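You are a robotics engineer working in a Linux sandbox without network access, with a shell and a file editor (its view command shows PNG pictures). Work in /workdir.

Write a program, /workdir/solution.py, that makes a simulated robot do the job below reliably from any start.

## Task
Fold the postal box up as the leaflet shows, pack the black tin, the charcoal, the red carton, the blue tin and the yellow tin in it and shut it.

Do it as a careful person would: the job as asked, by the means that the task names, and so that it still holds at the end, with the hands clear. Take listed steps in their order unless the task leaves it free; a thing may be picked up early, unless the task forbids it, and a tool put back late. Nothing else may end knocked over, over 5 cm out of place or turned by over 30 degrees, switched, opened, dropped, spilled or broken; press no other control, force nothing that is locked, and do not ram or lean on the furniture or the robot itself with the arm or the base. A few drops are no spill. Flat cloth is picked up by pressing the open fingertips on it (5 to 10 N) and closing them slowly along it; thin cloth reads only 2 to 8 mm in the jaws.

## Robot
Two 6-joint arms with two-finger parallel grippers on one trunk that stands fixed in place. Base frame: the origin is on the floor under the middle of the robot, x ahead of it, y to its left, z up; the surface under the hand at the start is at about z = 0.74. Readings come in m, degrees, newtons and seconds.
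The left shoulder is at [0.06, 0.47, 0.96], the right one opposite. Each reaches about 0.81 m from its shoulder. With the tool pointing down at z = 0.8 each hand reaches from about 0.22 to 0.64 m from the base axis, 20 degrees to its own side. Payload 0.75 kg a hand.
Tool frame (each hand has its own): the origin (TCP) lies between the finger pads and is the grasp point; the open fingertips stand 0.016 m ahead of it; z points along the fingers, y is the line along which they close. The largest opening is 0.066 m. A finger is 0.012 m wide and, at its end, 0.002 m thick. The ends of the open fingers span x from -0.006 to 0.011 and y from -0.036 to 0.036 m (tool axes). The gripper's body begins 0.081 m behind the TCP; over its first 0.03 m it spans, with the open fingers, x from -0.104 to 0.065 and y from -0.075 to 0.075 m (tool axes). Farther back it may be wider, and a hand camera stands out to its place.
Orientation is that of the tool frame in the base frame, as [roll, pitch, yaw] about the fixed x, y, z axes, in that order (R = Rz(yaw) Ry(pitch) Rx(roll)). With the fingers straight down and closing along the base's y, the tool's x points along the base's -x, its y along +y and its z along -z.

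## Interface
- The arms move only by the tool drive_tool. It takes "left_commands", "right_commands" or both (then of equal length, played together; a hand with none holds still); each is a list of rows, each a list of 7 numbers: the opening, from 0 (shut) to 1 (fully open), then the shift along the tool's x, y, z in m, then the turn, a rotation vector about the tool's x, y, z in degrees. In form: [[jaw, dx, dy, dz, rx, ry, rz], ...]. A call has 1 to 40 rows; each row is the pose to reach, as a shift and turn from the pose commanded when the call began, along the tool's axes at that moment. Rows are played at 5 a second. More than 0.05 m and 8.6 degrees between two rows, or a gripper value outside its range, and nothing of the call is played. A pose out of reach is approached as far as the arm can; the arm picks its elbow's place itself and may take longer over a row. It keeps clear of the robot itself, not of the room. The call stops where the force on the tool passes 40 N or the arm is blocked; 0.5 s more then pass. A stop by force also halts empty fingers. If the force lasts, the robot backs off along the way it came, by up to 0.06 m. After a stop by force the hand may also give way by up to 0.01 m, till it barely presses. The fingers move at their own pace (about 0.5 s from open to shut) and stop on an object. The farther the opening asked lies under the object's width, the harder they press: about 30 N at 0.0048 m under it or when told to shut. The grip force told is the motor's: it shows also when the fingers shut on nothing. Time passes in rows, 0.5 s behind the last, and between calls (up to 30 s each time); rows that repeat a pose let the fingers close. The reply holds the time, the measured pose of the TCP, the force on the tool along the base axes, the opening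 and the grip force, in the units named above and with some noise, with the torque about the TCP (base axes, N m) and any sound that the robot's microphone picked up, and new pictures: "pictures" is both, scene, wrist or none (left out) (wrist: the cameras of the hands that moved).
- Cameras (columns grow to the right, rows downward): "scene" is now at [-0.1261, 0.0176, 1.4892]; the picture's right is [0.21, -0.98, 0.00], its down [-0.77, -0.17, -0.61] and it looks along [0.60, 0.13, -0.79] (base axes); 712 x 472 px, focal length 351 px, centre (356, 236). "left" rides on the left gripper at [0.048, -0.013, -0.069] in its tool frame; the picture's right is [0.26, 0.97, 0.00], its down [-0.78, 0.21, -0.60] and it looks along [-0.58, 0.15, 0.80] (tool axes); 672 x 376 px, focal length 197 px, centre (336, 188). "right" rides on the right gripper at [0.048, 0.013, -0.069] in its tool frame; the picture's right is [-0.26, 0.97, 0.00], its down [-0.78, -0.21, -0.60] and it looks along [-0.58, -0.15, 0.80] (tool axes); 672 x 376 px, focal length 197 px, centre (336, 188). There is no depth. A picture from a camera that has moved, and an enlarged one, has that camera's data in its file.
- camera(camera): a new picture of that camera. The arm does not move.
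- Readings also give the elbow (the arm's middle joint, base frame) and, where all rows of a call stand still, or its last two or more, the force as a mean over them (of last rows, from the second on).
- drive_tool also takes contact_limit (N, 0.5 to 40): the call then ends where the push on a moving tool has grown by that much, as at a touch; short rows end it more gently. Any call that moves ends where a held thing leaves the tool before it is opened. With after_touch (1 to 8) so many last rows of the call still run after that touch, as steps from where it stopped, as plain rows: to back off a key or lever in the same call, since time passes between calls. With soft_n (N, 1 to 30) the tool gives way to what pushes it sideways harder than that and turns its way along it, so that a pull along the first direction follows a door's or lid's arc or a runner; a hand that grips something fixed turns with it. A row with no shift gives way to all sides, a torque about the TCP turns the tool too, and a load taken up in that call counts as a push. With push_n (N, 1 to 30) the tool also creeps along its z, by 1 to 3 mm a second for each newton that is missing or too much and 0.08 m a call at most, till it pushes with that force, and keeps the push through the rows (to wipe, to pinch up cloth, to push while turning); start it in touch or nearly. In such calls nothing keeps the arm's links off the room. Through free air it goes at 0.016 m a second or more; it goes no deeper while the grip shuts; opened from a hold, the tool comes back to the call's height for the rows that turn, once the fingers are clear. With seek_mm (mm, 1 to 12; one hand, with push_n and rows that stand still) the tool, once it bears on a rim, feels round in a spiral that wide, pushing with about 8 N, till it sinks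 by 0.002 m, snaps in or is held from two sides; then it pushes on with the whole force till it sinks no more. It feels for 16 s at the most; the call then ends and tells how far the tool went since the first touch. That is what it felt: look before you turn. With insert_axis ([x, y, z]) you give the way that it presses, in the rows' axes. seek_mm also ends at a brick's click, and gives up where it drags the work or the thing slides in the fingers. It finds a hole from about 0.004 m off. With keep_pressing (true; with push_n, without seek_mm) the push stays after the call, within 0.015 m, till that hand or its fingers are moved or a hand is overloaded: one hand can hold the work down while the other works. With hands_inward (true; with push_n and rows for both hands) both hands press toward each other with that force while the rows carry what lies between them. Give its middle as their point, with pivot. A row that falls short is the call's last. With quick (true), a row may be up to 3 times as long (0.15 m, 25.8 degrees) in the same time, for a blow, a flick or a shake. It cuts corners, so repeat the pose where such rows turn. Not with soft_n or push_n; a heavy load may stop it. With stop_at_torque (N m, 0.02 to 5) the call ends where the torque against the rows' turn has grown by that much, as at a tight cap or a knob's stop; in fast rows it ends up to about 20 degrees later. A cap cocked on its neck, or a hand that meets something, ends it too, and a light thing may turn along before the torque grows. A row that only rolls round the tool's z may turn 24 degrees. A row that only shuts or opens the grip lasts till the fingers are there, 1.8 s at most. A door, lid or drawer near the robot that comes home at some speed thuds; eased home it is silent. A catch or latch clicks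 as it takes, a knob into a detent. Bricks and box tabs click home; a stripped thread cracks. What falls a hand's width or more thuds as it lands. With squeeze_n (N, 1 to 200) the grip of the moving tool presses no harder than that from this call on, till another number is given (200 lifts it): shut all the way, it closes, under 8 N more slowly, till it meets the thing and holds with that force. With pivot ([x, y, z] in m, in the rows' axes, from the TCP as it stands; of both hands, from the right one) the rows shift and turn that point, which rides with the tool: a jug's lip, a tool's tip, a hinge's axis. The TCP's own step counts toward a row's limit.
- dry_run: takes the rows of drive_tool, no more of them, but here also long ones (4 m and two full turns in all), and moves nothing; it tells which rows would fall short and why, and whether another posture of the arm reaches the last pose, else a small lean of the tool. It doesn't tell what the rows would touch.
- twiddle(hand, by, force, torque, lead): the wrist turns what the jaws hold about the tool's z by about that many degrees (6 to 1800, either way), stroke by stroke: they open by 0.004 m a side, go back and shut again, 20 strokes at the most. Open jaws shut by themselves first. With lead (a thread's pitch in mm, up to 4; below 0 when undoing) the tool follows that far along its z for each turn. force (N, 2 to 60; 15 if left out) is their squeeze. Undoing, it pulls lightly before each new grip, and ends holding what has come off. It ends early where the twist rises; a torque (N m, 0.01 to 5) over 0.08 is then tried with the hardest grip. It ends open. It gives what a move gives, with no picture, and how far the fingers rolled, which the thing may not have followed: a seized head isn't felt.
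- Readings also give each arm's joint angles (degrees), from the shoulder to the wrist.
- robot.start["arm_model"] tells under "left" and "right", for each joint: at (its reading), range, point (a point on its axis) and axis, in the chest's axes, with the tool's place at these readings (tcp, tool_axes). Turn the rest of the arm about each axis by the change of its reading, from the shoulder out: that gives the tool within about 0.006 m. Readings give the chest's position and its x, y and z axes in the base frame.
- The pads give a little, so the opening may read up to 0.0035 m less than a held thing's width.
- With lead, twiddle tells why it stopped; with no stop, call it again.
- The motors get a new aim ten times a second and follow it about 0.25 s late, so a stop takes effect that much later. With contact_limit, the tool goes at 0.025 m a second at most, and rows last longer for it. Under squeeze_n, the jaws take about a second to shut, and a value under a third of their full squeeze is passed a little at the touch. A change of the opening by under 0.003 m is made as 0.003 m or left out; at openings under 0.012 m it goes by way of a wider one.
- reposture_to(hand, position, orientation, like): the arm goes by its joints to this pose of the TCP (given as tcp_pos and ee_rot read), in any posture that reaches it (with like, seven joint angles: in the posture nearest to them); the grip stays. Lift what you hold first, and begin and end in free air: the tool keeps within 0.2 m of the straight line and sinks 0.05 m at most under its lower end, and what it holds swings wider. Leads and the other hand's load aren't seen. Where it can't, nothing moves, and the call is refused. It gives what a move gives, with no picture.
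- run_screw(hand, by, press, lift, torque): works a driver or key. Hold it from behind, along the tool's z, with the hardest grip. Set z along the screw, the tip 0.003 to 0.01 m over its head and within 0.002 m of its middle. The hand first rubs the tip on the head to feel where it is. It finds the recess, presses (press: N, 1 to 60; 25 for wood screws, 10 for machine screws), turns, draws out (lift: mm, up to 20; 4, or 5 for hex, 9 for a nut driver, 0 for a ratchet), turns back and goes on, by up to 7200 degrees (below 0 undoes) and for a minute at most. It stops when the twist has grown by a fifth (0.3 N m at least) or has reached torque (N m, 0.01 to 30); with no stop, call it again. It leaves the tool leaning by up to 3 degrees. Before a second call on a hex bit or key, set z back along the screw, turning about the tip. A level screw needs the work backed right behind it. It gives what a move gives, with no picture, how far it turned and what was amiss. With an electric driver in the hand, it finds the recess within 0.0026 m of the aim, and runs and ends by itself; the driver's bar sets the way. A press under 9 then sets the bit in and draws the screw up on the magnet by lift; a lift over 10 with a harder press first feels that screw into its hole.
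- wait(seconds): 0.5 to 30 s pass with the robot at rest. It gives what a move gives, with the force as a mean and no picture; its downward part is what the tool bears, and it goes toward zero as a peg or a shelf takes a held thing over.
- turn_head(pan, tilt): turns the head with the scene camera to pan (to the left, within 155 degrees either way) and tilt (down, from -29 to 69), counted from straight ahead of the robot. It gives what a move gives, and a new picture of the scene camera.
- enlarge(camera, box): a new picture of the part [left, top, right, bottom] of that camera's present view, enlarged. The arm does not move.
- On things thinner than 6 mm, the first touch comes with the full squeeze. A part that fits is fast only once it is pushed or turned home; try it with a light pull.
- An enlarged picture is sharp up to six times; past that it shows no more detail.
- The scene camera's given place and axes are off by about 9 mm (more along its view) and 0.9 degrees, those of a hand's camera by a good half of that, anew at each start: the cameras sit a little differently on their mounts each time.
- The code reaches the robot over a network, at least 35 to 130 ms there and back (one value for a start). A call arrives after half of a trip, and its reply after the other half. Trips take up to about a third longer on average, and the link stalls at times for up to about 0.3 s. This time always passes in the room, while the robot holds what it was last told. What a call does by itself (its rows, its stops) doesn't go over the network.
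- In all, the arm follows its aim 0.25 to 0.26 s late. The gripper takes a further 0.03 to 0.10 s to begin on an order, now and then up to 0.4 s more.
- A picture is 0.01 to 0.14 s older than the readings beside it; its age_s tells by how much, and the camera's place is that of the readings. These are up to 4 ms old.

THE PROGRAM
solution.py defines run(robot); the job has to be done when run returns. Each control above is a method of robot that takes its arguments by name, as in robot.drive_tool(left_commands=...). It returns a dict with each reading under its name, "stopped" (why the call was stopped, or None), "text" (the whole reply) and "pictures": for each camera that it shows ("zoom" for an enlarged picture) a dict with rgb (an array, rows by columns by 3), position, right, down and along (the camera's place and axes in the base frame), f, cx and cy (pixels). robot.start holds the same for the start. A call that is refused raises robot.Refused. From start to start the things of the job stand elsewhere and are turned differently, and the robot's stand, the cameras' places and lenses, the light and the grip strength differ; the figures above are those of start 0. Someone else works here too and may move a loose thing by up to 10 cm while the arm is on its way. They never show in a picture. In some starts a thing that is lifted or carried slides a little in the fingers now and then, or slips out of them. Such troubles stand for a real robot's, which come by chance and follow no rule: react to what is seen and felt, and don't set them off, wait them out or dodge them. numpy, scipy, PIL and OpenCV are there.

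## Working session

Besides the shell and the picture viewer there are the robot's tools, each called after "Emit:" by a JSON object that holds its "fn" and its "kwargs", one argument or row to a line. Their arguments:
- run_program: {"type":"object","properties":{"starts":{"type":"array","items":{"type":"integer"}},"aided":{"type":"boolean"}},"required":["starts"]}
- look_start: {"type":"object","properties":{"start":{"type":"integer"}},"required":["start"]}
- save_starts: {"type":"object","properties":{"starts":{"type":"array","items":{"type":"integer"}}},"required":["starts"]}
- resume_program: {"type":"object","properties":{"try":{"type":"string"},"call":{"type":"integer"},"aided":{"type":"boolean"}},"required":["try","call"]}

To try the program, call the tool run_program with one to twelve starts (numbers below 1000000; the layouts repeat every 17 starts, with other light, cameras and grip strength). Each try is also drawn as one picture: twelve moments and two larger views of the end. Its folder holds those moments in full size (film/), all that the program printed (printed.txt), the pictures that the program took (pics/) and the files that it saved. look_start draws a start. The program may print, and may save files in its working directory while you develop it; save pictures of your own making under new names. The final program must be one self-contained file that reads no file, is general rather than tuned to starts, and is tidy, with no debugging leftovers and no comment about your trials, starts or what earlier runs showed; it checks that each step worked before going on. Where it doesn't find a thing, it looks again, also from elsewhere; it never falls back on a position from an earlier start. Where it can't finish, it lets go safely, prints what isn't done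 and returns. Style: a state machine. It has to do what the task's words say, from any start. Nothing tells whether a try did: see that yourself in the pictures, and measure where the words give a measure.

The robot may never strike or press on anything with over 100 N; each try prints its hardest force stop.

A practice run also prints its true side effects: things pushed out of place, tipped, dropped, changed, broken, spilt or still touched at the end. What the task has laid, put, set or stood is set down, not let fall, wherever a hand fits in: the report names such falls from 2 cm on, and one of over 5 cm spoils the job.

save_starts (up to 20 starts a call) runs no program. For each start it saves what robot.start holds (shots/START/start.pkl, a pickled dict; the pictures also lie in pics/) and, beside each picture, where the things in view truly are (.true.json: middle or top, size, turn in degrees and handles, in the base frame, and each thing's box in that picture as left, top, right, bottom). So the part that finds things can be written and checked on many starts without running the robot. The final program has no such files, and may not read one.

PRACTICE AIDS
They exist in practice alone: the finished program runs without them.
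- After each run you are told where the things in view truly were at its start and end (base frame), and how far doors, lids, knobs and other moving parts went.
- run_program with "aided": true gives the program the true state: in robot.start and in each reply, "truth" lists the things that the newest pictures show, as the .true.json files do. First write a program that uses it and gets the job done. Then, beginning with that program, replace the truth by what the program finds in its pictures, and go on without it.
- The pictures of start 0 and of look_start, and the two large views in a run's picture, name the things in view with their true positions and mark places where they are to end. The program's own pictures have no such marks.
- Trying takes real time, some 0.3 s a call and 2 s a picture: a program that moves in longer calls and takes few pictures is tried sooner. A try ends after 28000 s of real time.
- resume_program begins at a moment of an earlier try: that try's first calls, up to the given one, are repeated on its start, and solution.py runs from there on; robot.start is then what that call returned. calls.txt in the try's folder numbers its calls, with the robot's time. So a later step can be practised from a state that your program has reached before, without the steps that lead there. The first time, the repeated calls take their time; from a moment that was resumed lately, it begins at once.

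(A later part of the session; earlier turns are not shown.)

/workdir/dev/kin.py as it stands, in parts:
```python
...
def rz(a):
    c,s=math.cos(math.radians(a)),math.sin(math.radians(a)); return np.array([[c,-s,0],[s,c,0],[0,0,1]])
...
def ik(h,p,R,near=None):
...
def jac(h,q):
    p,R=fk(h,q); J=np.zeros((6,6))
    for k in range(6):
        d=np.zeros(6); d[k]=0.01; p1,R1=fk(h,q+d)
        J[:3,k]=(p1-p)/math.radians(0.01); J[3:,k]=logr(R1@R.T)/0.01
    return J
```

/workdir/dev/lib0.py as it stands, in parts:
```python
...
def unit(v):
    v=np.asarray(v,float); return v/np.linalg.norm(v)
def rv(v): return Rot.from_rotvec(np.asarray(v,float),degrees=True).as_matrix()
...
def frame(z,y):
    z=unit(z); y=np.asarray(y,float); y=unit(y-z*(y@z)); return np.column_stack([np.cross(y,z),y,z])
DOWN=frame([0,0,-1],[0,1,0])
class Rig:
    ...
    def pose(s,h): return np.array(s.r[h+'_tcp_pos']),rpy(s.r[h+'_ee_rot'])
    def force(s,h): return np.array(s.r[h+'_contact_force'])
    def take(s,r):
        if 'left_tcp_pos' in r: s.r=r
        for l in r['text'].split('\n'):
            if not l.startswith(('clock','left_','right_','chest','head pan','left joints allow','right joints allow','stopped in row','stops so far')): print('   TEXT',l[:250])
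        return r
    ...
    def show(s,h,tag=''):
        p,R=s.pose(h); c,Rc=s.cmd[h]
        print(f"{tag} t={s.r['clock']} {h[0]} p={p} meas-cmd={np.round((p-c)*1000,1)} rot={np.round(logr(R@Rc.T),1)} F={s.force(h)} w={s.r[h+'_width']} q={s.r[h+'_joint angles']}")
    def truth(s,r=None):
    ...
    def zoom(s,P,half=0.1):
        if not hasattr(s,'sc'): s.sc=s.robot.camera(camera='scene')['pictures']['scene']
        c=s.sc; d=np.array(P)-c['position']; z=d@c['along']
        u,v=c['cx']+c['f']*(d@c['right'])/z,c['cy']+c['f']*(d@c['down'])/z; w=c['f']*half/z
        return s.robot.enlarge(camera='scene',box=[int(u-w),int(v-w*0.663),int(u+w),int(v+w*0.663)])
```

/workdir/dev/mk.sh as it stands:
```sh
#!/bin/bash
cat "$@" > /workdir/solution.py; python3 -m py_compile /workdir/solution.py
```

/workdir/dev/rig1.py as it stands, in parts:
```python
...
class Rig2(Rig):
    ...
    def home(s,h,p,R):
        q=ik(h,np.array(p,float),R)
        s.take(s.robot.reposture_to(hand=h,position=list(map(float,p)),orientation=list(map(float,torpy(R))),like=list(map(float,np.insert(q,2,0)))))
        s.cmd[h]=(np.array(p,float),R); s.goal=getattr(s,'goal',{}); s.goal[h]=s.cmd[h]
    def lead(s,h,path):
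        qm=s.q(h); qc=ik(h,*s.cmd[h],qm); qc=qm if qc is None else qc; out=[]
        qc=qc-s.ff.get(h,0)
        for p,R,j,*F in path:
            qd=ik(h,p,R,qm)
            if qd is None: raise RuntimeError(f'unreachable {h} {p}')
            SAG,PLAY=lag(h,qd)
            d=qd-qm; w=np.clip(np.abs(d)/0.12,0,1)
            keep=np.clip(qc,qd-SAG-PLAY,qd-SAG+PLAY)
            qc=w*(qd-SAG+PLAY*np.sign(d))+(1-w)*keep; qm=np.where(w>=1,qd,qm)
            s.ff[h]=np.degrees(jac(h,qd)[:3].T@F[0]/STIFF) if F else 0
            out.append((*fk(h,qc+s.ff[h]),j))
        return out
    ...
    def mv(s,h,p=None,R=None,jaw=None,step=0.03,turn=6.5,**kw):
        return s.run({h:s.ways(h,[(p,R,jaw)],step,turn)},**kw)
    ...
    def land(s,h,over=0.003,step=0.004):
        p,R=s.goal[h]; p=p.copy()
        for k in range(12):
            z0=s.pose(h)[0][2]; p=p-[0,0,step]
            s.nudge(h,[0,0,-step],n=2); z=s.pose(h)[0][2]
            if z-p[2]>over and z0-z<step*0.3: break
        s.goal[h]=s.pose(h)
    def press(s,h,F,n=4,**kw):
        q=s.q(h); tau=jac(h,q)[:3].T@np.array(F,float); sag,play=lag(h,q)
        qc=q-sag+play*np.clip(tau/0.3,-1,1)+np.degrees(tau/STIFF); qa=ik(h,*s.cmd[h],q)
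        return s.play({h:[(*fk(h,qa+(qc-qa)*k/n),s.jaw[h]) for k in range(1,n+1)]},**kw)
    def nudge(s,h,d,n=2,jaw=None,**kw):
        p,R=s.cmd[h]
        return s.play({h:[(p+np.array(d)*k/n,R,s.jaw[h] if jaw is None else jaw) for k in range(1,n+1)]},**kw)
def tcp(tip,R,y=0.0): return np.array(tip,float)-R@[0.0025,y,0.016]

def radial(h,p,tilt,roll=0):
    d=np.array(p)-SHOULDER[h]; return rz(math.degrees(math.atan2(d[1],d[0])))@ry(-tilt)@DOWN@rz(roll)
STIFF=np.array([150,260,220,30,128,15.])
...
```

Emit:
{"fn": "run_program", "kwargs": {
  "starts": [2],
  "aided": true
}}

```text
start 2: the program ran to its end; ended at 69 s after 72 calls; force stops 1, the hardest at 40 N; side effects: post box is still touched; picture: runs/018_start2/film.png
truly, at the start (base frame, m): postal box middle [0.443, -0.089, 0.741], turned -180.0 degrees; black tin middle [0.576, 0.196, 0.758], turned -84.0 degrees; postal box inside top [0.443, -0.091, 0.743], turned -180.0 degrees; charcoal middle [0.501, 0.197, 0.758], turned -91.0 degrees; red carton middle [0.436, 0.198, 0.757], turned -98.0 degrees; blue tin middle [0.371, 0.235, 0.758], turned -91.0 degrees; yellow tin middle [0.34, 0.165, 0.758], turned -91.0 degrees; picture ledge middle [0.505, 0.322, 0.748], turned 0.0 degrees; order board middle [0.456, 0.198, 0.744], turned -91.0 degrees; top rail middle [0.35, 0.4, 0.746], turned -90.0 degrees; easel upright middle [0.506, 0.413, 0.749], turned -90.0 degrees; easel foot middle [0.5, 0.47, 0.766], turned -90.0 degrees; postal box right side middle [0.323, -0.09, 0.741], turned to 0.0 degrees (shut 90.0, open 0.0); postal box right front ear middle [0.322, 0.017, 0.741], turned to -0.0 degrees (shut 90.0, open 0.0); postal box inner wall middle [0.442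, 0.071, 0.741], turned to 0.0 degrees (shut 90.0, open 0.0); postal box right back ear middle [0.324, -0.195, 0.741], turned to 0.0 degrees (shut 90.0, open 0.0)
truly, at the end (base frame, m): postal box middle [0.454, -0.087, 0.741], turned 180.0 degrees; black tin middle [0.576, 0.196, 0.758], turned -84.0 degrees; postal box inside top [0.454, -0.089, 0.743], turned 180.0 degrees; charcoal middle [0.501, 0.197, 0.758], turned -91.0 degrees; red carton middle [0.436, 0.198, 0.757], turned -98.0 degrees; blue tin middle [0.371, 0.235, 0.758], turned -91.0 degrees; yellow tin middle [0.34, 0.165, 0.758], turned -91.0 degrees; postal box left side middle [0.575, -0.088, 0.742], turned to 0.4 degrees (shut 90.0, open 0.0); postal box front wall middle [0.455, 0.019, 0.742], turned to 0.0 degrees (shut 90.0, open 0.0); postal box wall top middle [0.455, 0.046, 0.742], turned to -0.0 degrees (shut 90.0, open 0.0); postal box back wall middle [0.453, -0.193, 0.741], turned to 0.0 degrees (shut 90.0, open 0.0); postal box left front ear middle [0.575, 0.019, 0.742], turned to 0.1 degrees (shut 90.0, open 0.0); postal box inner wall middle [0.455, 0.073, 0.742], turned to -0.0 degrees (shut 90.0, open 0.0); postal box left back ear middle [0.574, -0.193, 0.742], turned to 0.0 degrees (shut 90.0, open 0.0); postal box right side middle [0.333, -0.086, 0.742], turned to 0.6 degrees (shut 90.0, open 0.0); postal box right front ear middle [0.334, 0.021, 0.742], turned to 0.1 degrees (shut 90.0, open 0.0)
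truly, parts that move: postal box right side turns from 90 (shut) to 0 (open) degrees: 0 at the start, 0 to 7.1 on the way, 0.6 at the end; postal box right front ear turns from 90 (shut) to 0 (open) degrees: -0 at the start, -0 to 0.1 on the way, 0.1 at the end; postal box inner wall turns from 90 (shut) to 0 (open) degrees: 0 at the start, 0 to 0 on the way, -0 at the end; postal box right back ear turns from 90 (shut) to 0 (open) degrees: 0 at the start, 0 to 0.3 on the way, 0.2 at the end; postal box wall top turns from 90 (shut) to 0 (open) degrees: -0 at the start, -0 to -0 on the way, -0 at the end; postal box front wall turns from 90 (shut) to 0 (open) degrees: -0 at the start, -0 to 0.1 on the way, 0 at the end; postal box right lid wing turns from 90 (shut) to 0 (open) degrees: 0 at the start, 0 to 0 on the way, 0 at the end; postal box lid turns from 90 (shut) to 0 (open) degrees: 0 at the start, 0 to 0 on the way, 0 at the end
.4  0.5] F=[-12.1   5.8  -7.1] w=0.0481
   truth: box [0.444, -0.089, 0.741] yaw -180.0 tilt 0, right side=5.5
 t=27.4 r p=[ 0.3168 -0.0924  0.7653] err=[ 1.1 -0.6 -1.6] rot=[-0.4 -0.4  0.5] F=[-12.    5.7  -8.1] w=0.0481
   truth: box [0.444, -0.088, 0.741] yaw -180.0 tilt 0, right side=6.1
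 t=29.1 r p=[ 0.3168 -0.0924  0.7659] err=[ 1.1 -0.6 -1. ] rot=[-0.4 -0.4  0.5] F=[-11.7   5.5  -6.7] w=0.0481
   truth: box [0.444, -0.088, 0.741] yaw -179.0 tilt 0, right side=6.6
 t=30.8 r p=[ 0.317  -0.0925  0.7663] err=[ 1.3 -0.7 -0.6] rot=[-0.4 -0.5  0.5] F=[-12.2   5.8  -7.3] w=0.0481
   truth: box [0.444, -0.088, 0.741] yaw -179.0 tilt 0, right side=7.1
   truth: box [0.444, -0.088, 0.741] yaw -179.0 tilt 0
== 10 fast
   truth: box [0.444, -0.088, 0.741] yaw -179.0 tilt 0
   STOP stopped in row 1 (left hand): the force on the tool passed its limit at 40 N (the readings
 t=41.2 r p=[ 0.318  -0.0926  0.7606] err=[-4.8  0.1 -0.6] rot=[-0.4  0.7 -0. ] F=[-1.  -1.   0.7] w=0.0458
 t=42.2 r p=[ 0.34   -0.0942  0.7745] err=[22.  -1.6 13.9] rot=[ 1.2 -2.9  0.1] F=[ 2.7  3.8 -6. ] w=0.0458
 t=43.2 r p=[ 0.3504 -0.0993  0.8016] err=[18.3 -6.7  7.1] rot=[ 0.3 -2.  -0. ] F=[-0.3 -0.2 -6.5] w=0.0458
   truth: box [0.454, -0.087, 0.741] yaw 180.0 tilt 0, right side=0.6
   truth: box [0.454, -0.087, 0.741] yaw 180.0 tilt 0, right side=0.6
   truth: box [0.454, -0.087, 0.741] yaw 180.0 tilt 0, right side=0.6
== 25 fast
   truth: box [0.454, -0.087, 0.741] yaw 180.0 tilt 0, right side=0.6
   TEXT right hand out of reach, approached as far as the arm can: row 2 (row 2: joint 6 at its end (1 is at the shoulder); short by 0.022 m and 1.0 degrees)
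   TEXT right hand out of reach, approached as far as the arm can: row 3 (row 3: joint 6 at its end (1 is at the shoulder); short by 0.008 m and 1.0 degrees)
   TEXT right hand out of reach, approached as far as the arm can: row 2 (row 2: joint 6 at its end (1 is at the shoulder); short by 0.003 m and 1.0 degrees)
 t=64.1 r p=[ 0.331  -0.0906  0.7905] err=[ 0.2 -2.1 -0.3] rot=[-0.5  0.2 -0.3] F=[-1.4 -2.1 -0.6] w=0.0458
 t=65.3 r p=[ 0.3526 -0.0939  0.8268] err=[21.6 -3.3 36.3] rot=[-1.7  1.1  1.4] F=[-1.3  0.1 -4.7] w=0.0458
 t=66.4 r p=[ 0.369  -0.0921  0.8726] err=[23.9 -1.5 48.2] rot=[-0.5  1.  -0. ] F=[ 2.9  5.5 -4. ] w=0.0458
   truth: box [0.454, -0.087, 0.741] yaw 180.0 tilt 0, right side=0.6
   truth: box [0.454, -0.087, 0.741] yaw 180.0 tilt 0, right side=0.6
   truth: box [0.454, -0.087, 0.741] yaw 180.0 tilt 0, right side=0.6
```

```bash
cd /workdir; head -12 runs/018_start2/printed.txt | cut -c1-200; ls runs/018_start2/pics | grep -v json | tr '\n' ' '; python3 - <<'EOF'
from PIL import Image
import glob
f=sorted(glob.glob('runs/018_start2/pics/*_right.png'))[1]
z=sorted(glob.glob('runs/018_start2/pics/*_zoom.png'))[2]
print(f,z)
a=Image.open(f).convert('RGB'); b=Image.open(z).convert('RGB')
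W=Image.new('RGB',(1400,800)); W.paste(a,(0,0)); W.paste(b,(680,0)); W.paste(a.crop((200,100,440,230)).resize((720,390),Image.LANCZOS),(0,400)); W.save('/tmp/a.png')
EOF
```

```text
== 10 creep
   truth: box [0.443, -0.09, 0.741] yaw -180.0 tilt 0
 t=23.9 r p=[ 0.3152 -0.0918  0.7602] err=[-7.6  1.  -1. ] rot=[-0.6  0.7 -0.2] F=[-4.8 -3.   2.5] w=0.0465
 t=24.9 r p=[ 0.3164 -0.0918  0.7603] err=[1.2 0.  0.1] rot=[-0.4 -0.3  0.6] F=[-12.4   4.2  -4.1] w=0.0484
 t=25.7 r p=[ 0.3166 -0.0923  0.7648] err=[ 0.9 -0.5 -2.1] rot=[-0.4 -0.4  0.5] F=[-12.1   5.8  -7.1] w=0.0481
   truth: box [0.444, -0.089, 0.741] yaw -180.0 tilt 0, right side=5.5
 t=27.4 r p=[ 0.3168 -0.0924  0.7653] err=[ 1.1 -0.6 -1.6] rot=[-0.4 -0.4  0.5] F=[-12.    5.7  -8.1] w=0.0481
   truth: box [0.444, -0.088, 0.741] yaw -180.0 tilt 0, right side=6.1
 t=29.1 r p=[ 0.3168 -0.0924  0.7659] err=[ 1.1 -0.6 -1. ] rot=[-0.4 -0.4  0.5] F=[-11.7   5.5  -6.7] w=0.0481
   truth: box [0.444, -0.088, 0.741] yaw -179.0 tilt 0, right side=6.6
 t=30.8 r p=[ 0.317  -0.0925  0.7663] err=[ 1.3 -0.7 -0.6] rot=[-0.4 -0.5  0.5] F=[-12.2   5.8  -7.3] w=0.0481
   truth: box [0.444, -0.088, 0.741] yaw -179.0 tilt 0, right side=7.1
000_left.png 000_right.png 000_scene.png 001_scene.png 012_zoom.png 025_right.png 026_zoom.png 028_zoom.png 031_zoom.png 033_zoom.png 035_zoom.png 036_zoom.png 049_right.png 050_zoom.png 053_zoom.png 055_zoom.png 056_zoom.png 078_right.png 079_zoom.png 082_zoom.png 084_zoom.png runs/018_start2/pics/025_right.png runs/018_start2/pics/028_zoom.png
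```

View /tmp/a.png

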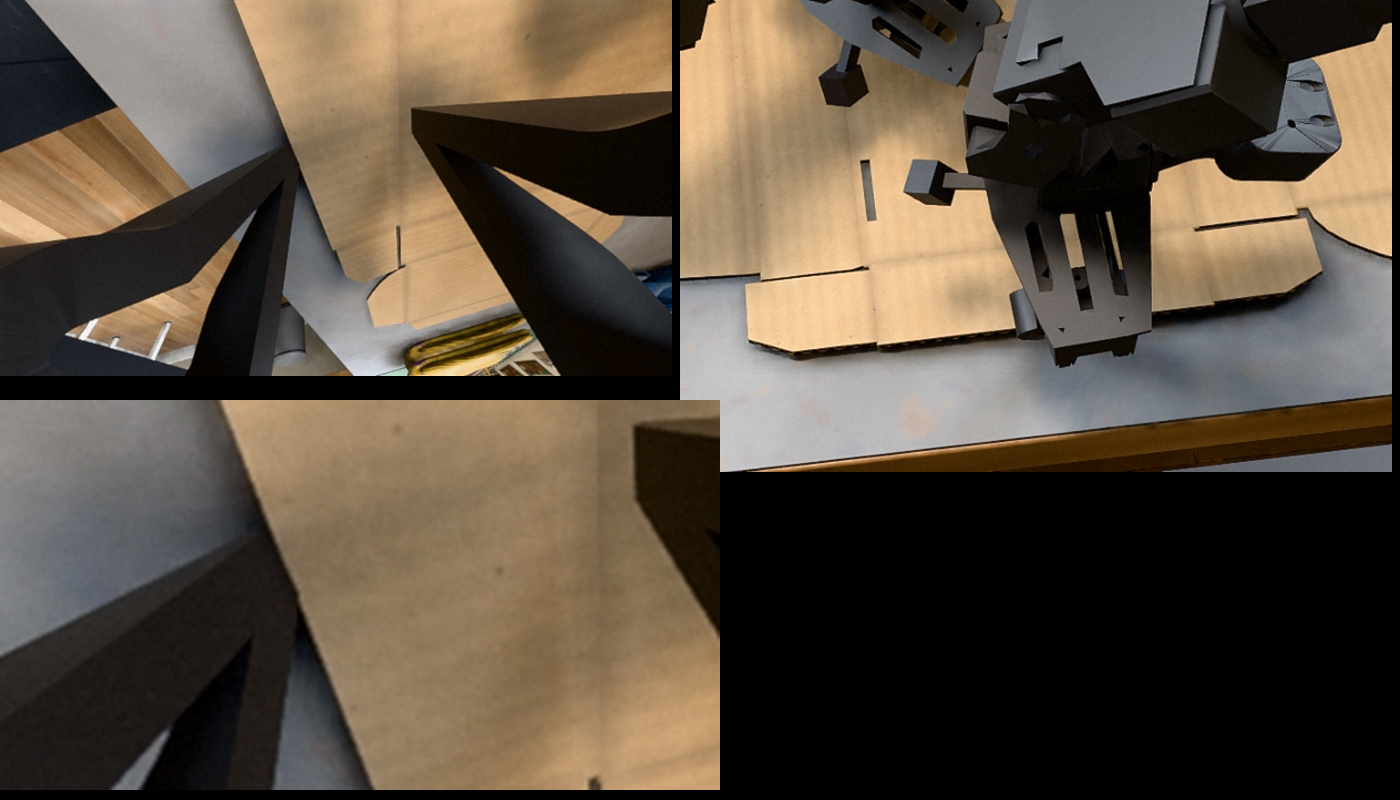

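```bash
cd /workdir; cat >> dev/rig1.py <<'EOF'
def boxframe(g):
    t=g.T['postal box']; R=rz(t['yaw']); c=np.array([*t['centre'][:2],0.74])
    return (lambda x,y,z=0: c+R@[x,y,z]),R
UPV=np.array([0,0,1.])
def edge_tool(n,tilt,h,near):
    z=n*math.sin(math.radians(tilt))-UPV*math.cos(math.radians(tilt))
    best=None
    for sg in (1,-1):
        R=frame(z,sg*n); q=ik(h,np.array(near)+[0,0,0.03],R)
        if q is not None and (best is None or abs(q[5])+abs(q[3])<best[0]): best=(abs(q[5])+abs(q[3]),R,-0.033*sg)
    return best[1:]
def flift(g,h,e,n,r,angles,Z,tilt=10,N=8,Tk=0.05,gap=0.006):
    R,sy=edge_tool(n,tilt,h,e); g.ff[h]=0
    g.home(h,tcp(e-n*gap+[0,0,0.09],R,sy),R)
    g.mv(h,tcp(e-n*gap+[0,0,0.025],R,sy),R,1)
    g.mv(h,tcp(e-n*gap+[0,0,0.008],R,sy),step=0.01)
    g.land(h,0.001,0.003); g.nudge(h,[0,0,0.009]); g.nudge(h,[0,0,0],n=2,jaw=0.7); g.show(h)
    q=g.pose(h)[0]+n*r
    def arc(a,N,T):
        c,s=math.cos(math.radians(a)),math.sin(math.radians(a))
        return (q-n*r*c+UPV*r*s,R,0.7,n*(N*c+T*s)+UPV*(-N*s+T*c))
    g.run({h:[arc(0,N/2,0),arc(0,N,0)]}); a0=0
    for a in angles:
        k=max(2,int((a-a0)*r/0.57))
        g.run({h:[arc(b,N,min(b,25)*Tk) for b in np.linspace(a0,a,k+1)[1:]]}); g.show(h,a); Z(); a0=a
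    g.run({h:[arc(a0,0,0)]}); p=arc(a0,0,0)[0]; d=unit(p-q)
    g.mv(h,p+d*0.02); Z()
    return q,R
EOF
cat > dev/e11.py <<'EOF'
def run(robot):
    g=Rig2(robot)
    r=g.take(robot.turn_head(pan=-15,tilt=55)); g.sc=c=r['pictures']['scene']
    g.home('left',[0.40,0.2,0.95],DOWN); g.home('right',[0.33,-0.45,0.95],DOWN)
    RL=radial('left',[0.44,-0.06,0],40)
    g.mv('left',tcp([0.44,-0.06,0.79],RL),RL,0)
    g.mv('left',tcp([0.44,-0.06,0.752],RL),step=0.01)
    g.land('left',0.001); g.press('left',[0,0,-15]); g.show('left')
    Z=lambda: g.truth(g.zoom([0.40,-0.25,0.78],0.2))
    Z(); B,RB=boxframe(g)
    flift(g,'right',B(0.115,0.1324),-RB[:,1],0.054,(15,30,45,60),Z,N=10,Tk=0.1,gap=0.005)
    g.mv('right',g.pose('right')[0]+[0,0,0.05]); Z()
    B,RB=boxframe(g)
    flift(g,'right',B(0,0.321),-RB[:,1],0.236,(8,16,25,35,45),Z,N=8,Tk=0.05)
    robot.wait(seconds=10); Z()
EOF
dev/mk.sh dev/lib0.py dev/kin.py dev/rig1.py dev/e11.py
```

```text
(no output)
```

Emit:
{"fn": "run_program", "kwargs": {
  "starts": [2],
  "aided": true
}}

```text
start 2: the program ran to its end; ended at 61 s after 57 calls; force stops 0; side effects: post box is still touched; picture: runs/019_start2/film.png
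truly, at the start (base frame, m): postal box middle [0.443, -0.089, 0.741], turned -180.0 degrees; black tin middle [0.576, 0.196, 0.758], turned -84.0 degrees; postal box inside top [0.443, -0.091, 0.743], turned -180.0 degrees; charcoal middle [0.501, 0.197, 0.758], turned -91.0 degrees; red carton middle [0.436, 0.198, 0.757], turned -98.0 degrees; blue tin middle [0.371, 0.235, 0.758], turned -91.0 degrees; yellow tin middle [0.34, 0.165, 0.758], turned -91.0 degrees; picture ledge middle [0.505, 0.322, 0.748], turned 0.0 degrees; order board middle [0.456, 0.198, 0.744], turned -91.0 degrees; top rail middle [0.35, 0.4, 0.746], turned -90.0 degrees; easel upright middle [0.506, 0.413, 0.749], turned -90.0 degrees; easel foot middle [0.5, 0.47, 0.766], turned -90.0 degrees; postal box right side middle [0.323, -0.09, 0.741], turned to 0.0 degrees (shut 90.0, open 0.0); postal box right front ear middle [0.322, 0.017, 0.741], turned to -0.0 degrees (shut 90.0, open 0.0); postal box inner wall middle [0.442, 0.071, 0.741], turned to 0.0 degrees (shut 90.0, open 0.0); postal box right back ear middle [0.324, -0.195, 0.741], turned to 0.0 degrees (shut 90.0, open 0.0)
truly, at the end (base frame, m): postal box middle [0.443, -0.087, 0.741], turned 180.0 degrees; black tin middle [0.576, 0.196, 0.758], turned -84.0 degrees; postal box inside top [0.443, -0.089, 0.743], turned 180.0 degrees; charcoal middle [0.501, 0.197, 0.758], turned -91.0 degrees; red carton middle [0.436, 0.198, 0.757], turned -98.0 degrees; blue tin middle [0.371, 0.235, 0.758], turned -91.0 degrees; yellow tin middle [0.34, 0.165, 0.758], turned -91.0 degrees; postal box front wall middle [0.443, 0.018, 0.742], turned to 0.1 degrees (shut 90.0, open 0.0); postal box wall top middle [0.443, 0.046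, 0.742], turned to -0.0 degrees (shut 90.0, open 0.0); postal box right side middle [0.322, -0.087, 0.742], turned to 0.1 degrees (shut 90.0, open 0.0); postal box inner wall middle [0.444, 0.073, 0.742], turned to -0.0 degrees (shut 90.0, open 0.0); postal box left side middle [0.564, -0.088, 0.742], turned to 0.0 degrees (shut 90.0, open 0.0); postal box right front ear middle [0.323, 0.02, 0.742], turned to 0.1 degrees (shut 90.0, open 0.0); postal box left front ear middle [0.564, 0.02, 0.742], turned to 0.0 degrees (shut 90.0, open 0.0); postal box back wall middle [0.443, -0.193, 0.741], turned to 0.0 degrees (shut 90.0, open 0.0); postal box right back ear middle [0.322, -0.19, 0.753], turned to 25.4 degrees (shut 90.0, open 0.0)
truly, parts that move: postal box right side turns from 90 (shut) to 0 (open) degrees: 0 at the start, 0 to 0.1 on the way, 0.1 at the end; postal box right front ear turns from 90 (shut) to 0 (open) degrees: -0 at the start, -0 to 0.1 on the way, 0.1 at the end; postal box inner wall turns from 90 (shut) to 0 (open) degrees: 0 at the start, 0 to 0 on the way, -0 at the end; postal box right back ear turns from 90 (shut) to 0 (open) degrees: 0 at the start, 0 to 57.8 on the way, 25.4 at the end; postal box wall top turns from 90 (shut) to 0 (open) degrees: -0 at the start, -0 to -0 on the way, -0 at the end; postal box front wall turns from 90 (shut) to 0 (open) degrees: -0 at the start, -0 to 0.1 on the way, 0.1 at the end; postal box lid flap turns from 90 (shut) to 0 (open) degrees: 0 at the start, 0 to 3.5 on the way, 0.8 at the end; postal box right lid wing turns from 90 (shut) to 0 (open) degrees: 0 at the start, 0 to 0 on the way, 0 at the end
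 t=12.2 l p=[ 0.4355 -0.0539  0.7609] err=[ 0.   0.  -0.4] rot=[-0.1 -0.1  0. ] F=[ 12.6 -17.1  16.3] w=0.0
   truth: box [0.444, -0.09, 0.741] yaw -180.0 tilt 0
 t=22.2 r p=[ 0.3314 -0.1996  0.7608] err=[-0.4 -2.3 -0.3] rot=[-0.2  0.3  0.1] F=[ 1.3 -0.5  0.6] w=0.0468
15 t=24.2 r p=[ 0.3307 -0.1954  0.7739] err=[-0.7  2.4 -0.9] rot=[ 0.3  0.4 -0.9] F=[ -1.5 -10.2  -5.6] w=0.0481
   truth: box [0.443, -0.088, 0.741] yaw 180.0 tilt 0, right back ear=13.6
30 t=25.3 r p=[ 0.3301 -0.1892  0.7892] err=[-1.3  3.2  1.4] rot=[ 0.6  0.4 -0.8] F=[-2.3 -9.7 -3.3] w=0.0478
   truth: box [0.443, -0.088, 0.741] yaw 180.0 tilt 0, right back ear=30.4
45 t=26.4 r p=[ 0.3297 -0.1803  0.8002] err=[-1.7  3.5  1.2] rot=[ 0.5  0.4 -0.6] F=[-1.7 -8.7 -0.6] w=0.0476
   truth: box [0.443, -0.088, 0.741] yaw 180.0 tilt 0, right back ear=45.2
60 t=27.5 r p=[ 0.3296 -0.1708  0.8079] err=[-1.8  1.8  0.3] rot=[ 0.5  0.4 -0.4] F=[-0.5 -6.3 -0.2] w=0.0471
   truth: box [0.443, -0.088, 0.741] yaw 180.0 tilt 0, right back ear=57.8
   truth: box [0.443, -0.088, 0.741] yaw 180.0 tilt 0, right back ear=25.5
   truth: box [0.443, -0.088, 0.741] yaw 180.0 tilt 0, right back ear=25.5
 t=40.4 r p=[ 0.4455 -0.3904  0.761 ] err=[ 0.2 -4.8 -0.2] rot=[-0.4  0.2 -0.1] F=[ 0.6 -3.7  1.2] w=0.0471
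8 t=42.6 r p=[ 0.446  -0.3868  0.7939] err=[0.5 1.3 0.1] rot=[ 0.4  0.1 -0.9] F=[ 0.3 -9.4 -4.5] w=0.0476
   truth: box [0.443, -0.088, 0.741] yaw 180.0 tilt 0, lid=5.8, back wall=3.2
16 t=43.9 r p=[ 0.4457 -0.3794  0.8259] err=[ 0.2  1.9 -0.2] rot=[ 0.7 -0.1 -0.8] F=[ 1.2 -9.2 -4.8] w=0.0476
   truth: box [0.443, -0.088, 0.741] yaw 180.0 tilt 0, lid flap=2.3, lid=11.1, back wall=6.4
25 t=45.2 r p=[ 0.4453 -0.3644  0.8627] err=[-0.2  3.9  2. ] rot=[ 1.1 -0.  -0.4] F=[-0.8 -7.  -3.7] w=0.0473
   truth: box [0.443, -0.088, 0.741] yaw 180.0 tilt 0, lid flap=3.5, lid=17.1, back wall=10.7
35 t=46.7 r p=[ 0.4402 -0.3359  0.8943] err=[-5.3 11.8 -2.1] rot=[ 1.6  0.6 -0. ] F=[ 0.1 -0.9 -6.1] w=0.0465
   truth: box [0.443, -0.087, 0.741] yaw 180.0 tilt 0, lid flap=0.8
45 t=48.2 r p=[ 0.4393 -0.3109  0.9236] err=[-6.2 10.4 -4.3] rot=[1.2 1.2 0.4] F=[ 1.1  0.1 -5. ] w=0.0465
   truth: box [0.443, -0.087, 0.741] yaw 180.0 tilt 0, lid=2.1
   truth: box [0.443, -0.087, 0.741] yaw 180.0 tilt 0, right back ear=25.4
   truth: box [0.443, -0.087, 0.741] yaw 180.0 tilt 0, right back ear=25.4
```

```bash
cd /workdir
python3 - <<'EOF'
s=open('dev/rig1.py').read()
s=s.replace("s.ff[h]=np.degrees(jac(h,qd)[:3].T@F[0]/STIFF) if F else 0","s.ff[h]=np.degrees(jac(h,qd)[:len(F[0])].T@F[0]/STIFF) if F else 0")
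open('dev/rig1.py','w').write(s)
EOF
cat > dev/e12.py <<'EOF'
def run(robot):
    g=Rig2(robot); h='right'
    r=g.take(robot.turn_head(pan=-8,tilt=55)); g.sc=c=r['pictures']['scene']
    g.home('left',[0.30,0.45,1.0],DOWN); g.home('right',[0.33,-0.3,0.95],DOWN)
    Z=lambda: g.truth(g.zoom([0.36,-0.1,0.76],0.17))
    Z(); B,RB=boxframe(g); n=-RB[:,0]; e=B(0.1445,0.03)
    R10,sy=edge_tool(n,10,h,e); ax=np.cross(UPV,n)
    def RT(t): return rv(ax*(10-t))@R10
    def tips():
        p,R=g.pose(h); w=g.r[h+'_width']/2*np.sign(sy)
        return p+R@[0.0025,w,0.0155],p+R@[0.0025,-w,0.0155]
    def rep(tag):
        b,a=tips(); R=g.pose(h)[1]
        print(tag,'B',np.round([(b-e)@n*1000,(b[2]-.74)*1000],1),'A',np.round([(a-e)@n*1000,(a[2]-.74)*1000],1),'tilt',round(math.degrees(math.asin(R[:,2]@n)),1),'F',g.force(h),'w',g.r[h+'_width'],'gf',g.r[h+'_gripper_force'])
    print(RT(2)[:,2],n)
    g.home(h,tcp(e-n*0.004+[0,0,0.09],R10,sy),R10)
    g.mv(h,tcp(e-n*0.004+[0,0,0.008],R10,sy),R10,1,step=0.02)
    g.land(h,0.001,0.003); rep('B landed'); zb=tips()[0][2]
    g.home(h,tcp(e-n*0.004+[0,0,0.04],R10,sy),R10)
    A=e+n*0.062
    g.mv(h,tcp(A+[0,0,0.011],RT(-6),-sy),RT(-6),1,step=0.02)
    g.land(h,0.001,0.003); rep('A landed'); A=tips()[1]; za=A[2]
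    t0=math.degrees(math.asin((za-zb-0.0006)/0.066)); print('t0',t0)
    def way(t,w,jaw,Fz):
        R=RT(t); p=A-R@[0.0025,-w/2*np.sign(sy),0.0155]; F=np.array([0,0,-Fz])
        return (p,R,jaw,np.r_[F,np.cross(A-p,F)])
    g.run({h:[way(t,0.066,1,f) for t,f in((-4,8),(-2,14),(0,20),(t0,22),(t0,22))]}); rep('pressed'); Z()
    g.run({h:[way(t0,w,w/0.066,22) for w in(0.064,0.062,0.060,0.060)]},squeeze_n=18,pictures='wrist'); rep('closed'); Z()
    for t in (-2,-6,-10,-15,-20,-26,-32,-40):
        w=g.r[h+'_width']
        r=g.run({h:[way(t,w,0.5,22)]*2}); rep(t); Z()
        if r['stopped'] or g.r[h+'_width']<0.04: break
    g.run({h:[way(t,g.r[h+'_width'],1,0)]*2}); g.mv(h,g.pose(h)[0]+[0,0,0.05]); Z()
EOF
dev/mk.sh dev/lib0.py dev/kin.py dev/rig1.py dev/e12.py
```

```text
(no output)
```

Emit:
{"fn": "run_program", "kwargs": {
  "starts": [2],
  "aided": true
}}

```text
start 2: the program ran to its end; ended at 26 s after 27 calls; force stops 1, the hardest at 42 N; side effects: none; picture: runs/020_start2/film.png
truly, at the start (base frame, m): postal box middle [0.443, -0.089, 0.741], turned -180.0 degrees; black tin middle [0.576, 0.196, 0.758], turned -84.0 degrees; postal box inside top [0.443, -0.091, 0.743], turned -180.0 degrees; charcoal middle [0.501, 0.197, 0.758], turned -91.0 degrees; red carton middle [0.436, 0.198, 0.757], turned -98.0 degrees; blue tin middle [0.371, 0.235, 0.758], turned -91.0 degrees; yellow tin middle [0.34, 0.165, 0.758], turned -91.0 degrees; picture ledge middle [0.505, 0.322, 0.748], turned 0.0 degrees; order board middle [0.456, 0.198, 0.744], turned -91.0 degrees; top rail middle [0.35, 0.4, 0.746], turned -90.0 degrees; easel upright middle [0.506, 0.413, 0.749], turned -90.0 degrees; easel foot middle [0.5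, 0.47, 0.766], turned -90.0 degrees; postal box right side middle [0.323, -0.09, 0.741], turned to 0.0 degrees (shut 90.0, open 0.0); postal box right front ear middle [0.322, 0.017, 0.741], turned to -0.0 degrees (shut 90.0, open 0.0); postal box inner wall middle [0.442, 0.071, 0.741], turned to 0.0 degrees (shut 90.0, open 0.0); postal box right back ear middle [0.324, -0.195, 0.741], turned to 0.0 degrees (shut 90.0, open 0.0)
truly, at the end (base frame, m): postal box middle [0.442, -0.088, 0.741], turned -179.0 degrees; black tin middle [0.576, 0.196, 0.758], turned -84.0 degrees; postal box inside top [0.442, -0.09, 0.743], turned -179.0 degrees; charcoal middle [0.501, 0.197, 0.758], turned -91.0 degrees; red carton middle [0.436, 0.198, 0.757], turned -98.0 degrees; blue tin middle [0.371, 0.235, 0.758], turned -91.0 degrees; yellow tin middle [0.34, 0.165, 0.758], turned -91.0 degrees; postal box right side middle [0.322, -0.091, 0.742], turned to 1.0 degrees (shut 90.0, open 0.0); postal box right back ear middle [0.324, -0.196, 0.742], turned to 0.5 degrees (shut 90.0, open 0.0); postal box right front ear middle [0.319, 0.016, 0.742], turned to -0.0 degrees (shut 90.0, open 0.0); postal box back wall middle [0.445, -0.194, 0.742], turned to 0.0 degrees (shut 90.0, open 0.0); postal box front wall middle [0.44, 0.017, 0.742], turned to 0.3 degrees (shut 90.0, open 0.0); postal box right lid wing middle [0.337, -0.3, 0.742], turned to 0.0 degrees (shut 90.0, open 0.0); postal box wall top middle [0.439, 0.045, 0.742], turned to -0.1 degrees (shut 90.0, open 0.0); postal box inner wall middle [0.439, 0.072, 0.742], turned to -0.0 degrees (shut 90.0, open 0.0); postal box lid middle [0.447, -0.295, 0.742], turned to -0.0 degrees (shut 90.0, open 0.0)
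truly, parts that move: postal box right side turns from 90 (shut) to 0 (open) degrees: 0 at the start, 0 to 1 on the way, 1 at the end; postal box right front ear turns from 90 (shut) to 0 (open) degrees: -0 at the start, -0 to -0 on the way, -0 at the end; postal box inner wall turns from 90 (shut) to 0 (open) degrees: 0 at the start, 0 to 0 on the way, -0 at the end; postal box right back ear turns from 90 (shut) to 0 (open) degrees: 0 at the start, 0 to 0.5 on the way, 0.5 at the end; postal box right lid wing turns from 90 (shut) to 0 (open) degrees: 0 at the start, 0 to 0 on the way, 0 at the end; postal box lid turns from 90 (shut) to 0 (open) degrees: 0 at the start, -0.1 to 0 on the way, -0 at the end; postal box lid flap turns from 90 (shut) to 0 (open) degrees: 0 at the start, 0 to 0 on the way, 0 at the end; postal box back wall turns from 90 (shut) to 0 (open) degrees: -0 at the start, -0 to 0.2 on the way, 0 at the end
   truth: box [0.443, -0.089, 0.741] yaw -180.0 tilt 0
[ 0.0349  0.     -0.9994] [ 1.  0. -0.]
B landed B [-4.7  0. ] A [60.3 11.5] tilt 10.0 F [-1.8 -2.8 14.8] w 0.066 gf 0.0
A landed B [-3.9  9.8] A [61.5  2.6] tilt -6.2 F [-5.9 -7.1  8.4] w 0.0658 gf 0.0
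t0 1.7646234099512692
pressed B [-5.9  1.1] A [60.1  2.7] tilt 1.4 F [10.4 10.3 10.1] w 0.066 gf 0.2
   truth: box [0.443, -0.09, 0.741] yaw -179.0 tilt 0
closed B [-3.9  0.9] A [59.   2.2] tilt 1.2 F [-6.2 -6.6 24.2] w 0.0629 gf 8.6
   truth: box [0.442, -0.09, 0.741] yaw -179.0 tilt 0
-2 B [8.9 4.1] A [54.1  2.3] tilt -2.2 F [ 1.3 -3.3 21.7] w 0.0452 gf 2.4
   truth: box [0.435, -0.091, 0.741] yaw -179.0 tilt 0, right side=1.0
-6 B [18.3  5.9] A [50.1  2. ] tilt -6.9 F [-8.6 -8.  24.4] w 0.032 gf 0.0
   truth: box [0.432, -0.091, 0.741] yaw -179.0 tilt 0, right side=1.0
   STOP stopped in row 2 (right hand): the force on the tool passed its limit at 42 N (the reading
   truth: box [0.442, -0.088, 0.741] yaw -179.0 tilt 0, right side=1.0
```

```bash
cd /workdir; python3 - <<'EOF'
s=open('dev/e12.py').read()
s=s.replace("way(t0,w,w/0.066,22) for w in(0.064,0.062,0.060,0.060)]},squeeze_n=18","way(t0,w,0.5,22) for w in(0.064,0.062,0.061,0.061,0.061,0.061)]},squeeze_n=18")
s=s.replace("(-2,-6,-10,","(0,-3,-6,-10,")
s=s.replace("    g.run({h:[way(t,g.r[h+'_width'],1,0)]*2}); g.mv(h,g.pose(h)[0]+[0,0,0.05]); Z()","    g.goal[h]=g.pose(h); g.mv(h,g.pose(h)[0]+[0,0,0.004]); g.mv(h,jaw=1); g.mv(h,g.pose(h)[0]+[0,0,0.05]); Z()")
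open('dev/e12.py','w').write(s)
EOF
dev/mk.sh dev/lib0.py dev/kin.py dev/rig1.py dev/e12.py
```

```text
(no output)
```

Emit:
{"fn": "run_program", "kwargs": {
  "starts": [2],
  "aided": true
}}

```text
start 2: the program ran to its end; ended at 30 s after 32 calls; force stops 0; side effects: none; picture: runs/021_start2/film.png
truly, at the start (base frame, m): postal box middle [0.443, -0.089, 0.741], turned -180.0 degrees; black tin middle [0.576, 0.196, 0.758], turned -84.0 degrees; postal box inside top [0.443, -0.091, 0.743], turned -180.0 degrees; charcoal middle [0.501, 0.197, 0.758], turned -91.0 degrees; red carton middle [0.436, 0.198, 0.757], turned -98.0 degrees; blue tin middle [0.371, 0.235, 0.758], turned -91.0 degrees; yellow tin middle [0.34, 0.165, 0.758], turned -91.0 degrees; picture ledge middle [0.505, 0.322, 0.748], turned 0.0 degrees; order board middle [0.456, 0.198, 0.744], turned -91.0 degrees; top rail middle [0.35, 0.4, 0.746], turned -90.0 degrees; easel upright middle [0.506, 0.413, 0.749], turned -90.0 degrees; easel foot middle [0.5, 0.47, 0.766], turned -90.0 degrees; postal box right side middle [0.323, -0.09, 0.741], turned to 0.0 degrees (shut 90.0, open 0.0); postal box right front ear middle [0.322, 0.017, 0.741], turned to -0.0 degrees (shut 90.0, open 0.0); postal box inner wall middle [0.442, 0.071, 0.741], turned to 0.0 degrees (shut 90.0, open 0.0); postal box right back ear middle [0.324, -0.195, 0.741], turned to 0.0 degrees (shut 90.0, open 0.0)
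truly, at the end (base frame, m): postal box middle [0.437, -0.092, 0.741], turned -179.0 degrees; black tin middle [0.576, 0.196, 0.758], turned -84.0 degrees; postal box inside top [0.437, -0.094, 0.743], turned -179.0 degrees; charcoal middle [0.501, 0.197, 0.758], turned -91.0 degrees; red carton middle [0.436, 0.198, 0.757], turned -98.0 degrees; blue tin middle [0.371, 0.235, 0.758], turned -91.0 degrees; yellow tin middle [0.34, 0.165, 0.758], turned -91.0 degrees; postal box right side middle [0.316, -0.094, 0.742], turned to 0.2 degrees (shut 90.0, open 0.0); postal box right back ear middle [0.317, -0.199, 0.742], turned to 0.2 degrees (shut 90.0, open 0.0); postal box back wall middle [0.438, -0.198, 0.742], turned to 0.0 degrees (shut 90.0, open 0.0); postal box right front ear middle [0.315, 0.014, 0.742], turned to 0.0 degrees (shut 90.0, open 0.0); postal box front wall middle [0.436, 0.014, 0.742], turned to 0.0 degrees (shut 90.0, open 0.0); postal box right lid wing middle [0.329, -0.303, 0.742], turned to 0.0 degrees (shut 90.0, open 0.0); postal box wall top middle [0.435, 0.041, 0.742], turned to -0.0 degrees (shut 90.0, open 0.0); postal box lid middle [0.439, -0.299, 0.742], turned to -0.0 degrees (shut 90.0, open 0.0); postal box inner wall middle [0.435, 0.068, 0.742], turned to -0.0 degrees (shut 90.0, open 0.0)
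truly, parts that move: postal box right side turns from 90 (shut) to 0 (open) degrees: 0 at the start, -0.1 to 11.6 on the way, 0.2 at the end; postal box right front ear turns from 90 (shut) to 0 (open) degrees: -0 at the start, -0 to -0 on the way, 0 at the end; postal box inner wall turns from 90 (shut) to 0 (open) degrees: 0 at the start, 0 to 0 on the way, -0 at the end; postal box right back ear turns from 90 (shut) to 0 (open) degrees: 0 at the start, 0 to 0.2 on the way, 0.2 at the end; postal box right lid wing turns from 90 (shut) to 0 (open) degrees: 0 at the start, 0 to 0 on the way, 0 at the end; postal box lid turns from 90 (shut) to 0 (open) degrees: 0 at the start, -0.1 to 0 on the way, -0 at the end; postal box lid flap turns from 90 (shut) to 0 (open) degrees: 0 at the start, 0 to 0 on the way, 0 at the end; postal box back wall turns from 90 (shut) to 0 (open) degrees: -0 at the start, -0 to 0.1 on the way, 0 at the end
   truth: box [0.443, -0.089, 0.741] yaw -180.0 tilt 0
[ 0.0349  0.     -0.9994] [ 1.  0. -0.]
B landed B [-4.3 -0.3] A [60.6 11.6] tilt 10.3 F [-1.3 -1.9 13.8] w 0.066 gf 0.1
A landed B [-3.4  9.9] A [61.7  2.8] tilt -6.2 F [-4.  -3.7  8.7] w 0.0655 gf 0.0
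t0 2.1708469141541116
pressed B [-6.   0.4] A [59.9  2.7] tilt 2.0 F [ 8.9 11.   9.3] w 0.066 gf 0.3
   truth: box [0.443, -0.09, 0.741] yaw -180.0 tilt 0
closed B [-4.   0.6] A [57.6  2.3] tilt 1.6 F [-7.3 -6.6 25.2] w 0.0616 gf 16.3
   truth: box [0.441, -0.09, 0.741] yaw -179.0 tilt 0, right side=0.7
0 B [-3.8  3. ] A [57.8  2.2] tilt -0.8 F [-6.  -8.  24.6] w 0.0616 gf 15.8
   truth: box [0.441, -0.09, 0.741] yaw -179.0 tilt 0, right side=4.0
-3 B [-3.   6.3] A [58.3  2.2] tilt -3.8 F [-7.2 -7.4 24.4] w 0.0614 gf 16.3
   truth: box [0.441, -0.09, 0.741] yaw -179.0 tilt 0, right side=8.0
-6 B [-2.4  9.2] A [58.3  2.3] tilt -6.5 F [-6.2 -6.2 23.2] w 0.0611 gf 15.3
   truth: box [0.441, -0.09, 0.741] yaw -179.0 tilt 0, right side=11.6
-10 B [16.9  7.9] A [49.4  2. ] tilt -10.2 F [ 0.8 -0.7 17.8] w 0.033 gf 1.4
   truth: box [0.432, -0.092, 0.741] yaw -179.0 tilt 0
   truth: box [0.437, -0.092, 0.741] yaw -179.0 tilt 0
```

```bash
cd /workdir; python3 - <<'EOF'
s=open('dev/e12.py').read()
s=s.replace("def way(t,w,jaw,Fz):","def way(t,w,jaw,Fz,Fn=0):").replace("F=np.array([0,0,-Fz])","F=np.array([0,0,-Fz])+n*Fn")
s=s.replace("way(t0,w,0.5,22) for w in(0.064,0.062,0.061,0.061,0.061,0.061)]},squeeze_n=18","way(t0,w,0.5,27,4) for w in(0.064,0.062,0.061,0.061,0.061,0.061)]},squeeze_n=30")
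s=s.replace("[way(t,w,0.5,22)]*2","[way(t,w,0.5,27,4)]*2")
s=s.replace("(0,-3,-6,-10,-15,-20,-26,-32,-40)","(-3,-7,-10,-13,-16,-20,-25,-32,-40)")
open('dev/e12.py','w').write(s)
EOF
dev/mk.sh dev/lib0.py dev/kin.py dev/rig1.py dev/e12.py
```

```text
(no output)
```

Emit:
{"fn": "run_program", "kwargs": {
  "starts": [2],
  "aided": true
}}

```text
start 2: the program ran to its end; ended at 26 s after 26 calls; force stops 0; side effects: none; picture: runs/022_start2/film.png
truly, at the start (base frame, m): postal box middle [0.443, -0.089, 0.741], turned -180.0 degrees; black tin middle [0.576, 0.196, 0.758], turned -84.0 degrees; postal box inside top [0.443, -0.091, 0.743], turned -180.0 degrees; charcoal middle [0.501, 0.197, 0.758], turned -91.0 degrees; red carton middle [0.436, 0.198, 0.757], turned -98.0 degrees; blue tin middle [0.371, 0.235, 0.758], turned -91.0 degrees; yellow tin middle [0.34, 0.165, 0.758], turned -91.0 degrees; picture ledge middle [0.505, 0.322, 0.748], turned 0.0 degrees; order board middle [0.456, 0.198, 0.744], turned -91.0 degrees; top rail middle [0.35, 0.4, 0.746], turned -90.0 degrees; easel upright middle [0.506, 0.413, 0.749], turned -90.0 degrees; easel foot middle [0.5, 0.47, 0.766], turned -90.0 degrees; postal box right side middle [0.323, -0.09, 0.741], turned to 0.0 degrees (shut 90.0, open 0.0); postal box right front ear middle [0.322, 0.017, 0.741], turned to -0.0 degrees (shut 90.0, open 0.0); postal box inner wall middle [0.442, 0.071, 0.741], turned to 0.0 degrees (shut 90.0, open 0.0); postal box right back ear middle [0.324, -0.195, 0.741], turned to 0.0 degrees (shut 90.0, open 0.0)
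truly, at the end (base frame, m): postal box middle [0.459, -0.086, 0.741], turned -178.0 degrees; black tin middle [0.576, 0.196, 0.758], turned -84.0 degrees; postal box inside top [0.459, -0.088, 0.743], turned -178.0 degrees; charcoal middle [0.501, 0.197, 0.758], turned -91.0 degrees; red carton middle [0.436, 0.198, 0.757], turned -98.0 degrees; blue tin middle [0.371, 0.235, 0.758], turned -91.0 degrees; yellow tin middle [0.34, 0.165, 0.758], turned -91.0 degrees; postal box right side middle [0.338, -0.09, 0.742], turned to 0.0 degrees (shut 90.0, open 0.0); postal box right back ear middle [0.342, -0.196, 0.742], turned to 1.3 degrees (shut 90.0, open 0.0); postal box right front ear middle [0.335, 0.017, 0.742], turned to 0.6 degrees (shut 90.0, open 0.0); postal box back wall middle [0.463, -0.192, 0.741], turned to -0.0 degrees (shut 90.0, open 0.0); postal box right lid wing middle [0.356, -0.299, 0.742], turned to 0.0 degrees (shut 90.0, open 0.0); postal box front wall middle [0.455, 0.02, 0.742], turned to 0.4 degrees (shut 90.0, open 0.0); postal box wall top middle [0.454, 0.047, 0.742], turned to -0.0 degrees (shut 90.0, open 0.0); postal box lid middle [0.466, -0.292, 0.741], turned to 0.0 degrees (shut 90.0, open 0.0); postal box inner wall middle [0.453, 0.074, 0.742], turned to -0.0 degrees (shut 90.0, open 0.0)
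truly, parts that move: postal box right side turns from 90 (shut) to 0 (open) degrees: 0 at the start, -0.1 to 0.1 on the way, 0 at the end; postal box right front ear turns from 90 (shut) to 0 (open) degrees: -0 at the start, -0 to 0.6 on the way, 0.6 at the end; postal box inner wall turns from 90 (shut) to 0 (open) degrees: 0 at the start, 0 to 0 on the way, -0 at the end; postal box right back ear turns from 90 (shut) to 0 (open) degrees: 0 at the start, 0 to 1.4 on the way, 1.3 at the end; postal box right lid wing turns from 90 (shut) to 0 (open) degrees: 0 at the start, 0 to 0 on the way, 0 at the end; postal box lid turns from 90 (shut) to 0 (open) degrees: 0 at the start, -0.3 to 0 on the way, 0 at the end; postal box lid flap turns from 90 (shut) to 0 (open) degrees: 0 at the start, 0 to 0 on the way, 0 at the end; postal box back wall turns from 90 (shut) to 0 (open) degrees: -0 at the start, -0 to 0.3 on the way, -0 at the end
   truth: box [0.443, -0.089, 0.741] yaw -180.0 tilt 0
[ 0.0349  0.     -0.9994] [ 1.  0. -0.]
B landed B [-4.3 -0.3] A [60.6 11.6] tilt 10.3 F [-1.3 -1.9 13.8] w 0.066 gf 0.1
A landed B [-3.7  9.9] A [61.8  2.9] tilt -6.1 F [-4.2 -4.8  8.5] w 0.0658 gf 0.0
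t0 2.207618773651748
pressed B [-5.8  0.7] A [60.1  2.7] tilt 1.7 F [ 9.7 10.6  9.9] w 0.066 gf 0.0
   truth: box [0.443, -0.089, 0.741] yaw -180.0 tilt 0
closed B [6.2 1.1] A [42.6  1.9] tilt 1.3 F [-13.1  -6.8  30.7] w 0.0364 gf 10.1
   truth: box [0.451, -0.088, 0.741] yaw -179.0 tilt 0, right back ear=1.4
-3 B [19.2  4.1] A [50.6  2. ] tilt -3.9 F [-15.9  -8.9  30.6] w 0.0315 gf 0.0
   truth: box [0.458, -0.085, 0.741] yaw -178.0 tilt 0, right back ear=1.4, right front ear=0.6
   truth: box [0.459, -0.086, 0.741] yaw -178.0 tilt 0, right back ear=1.3, right front ear=0.6
```

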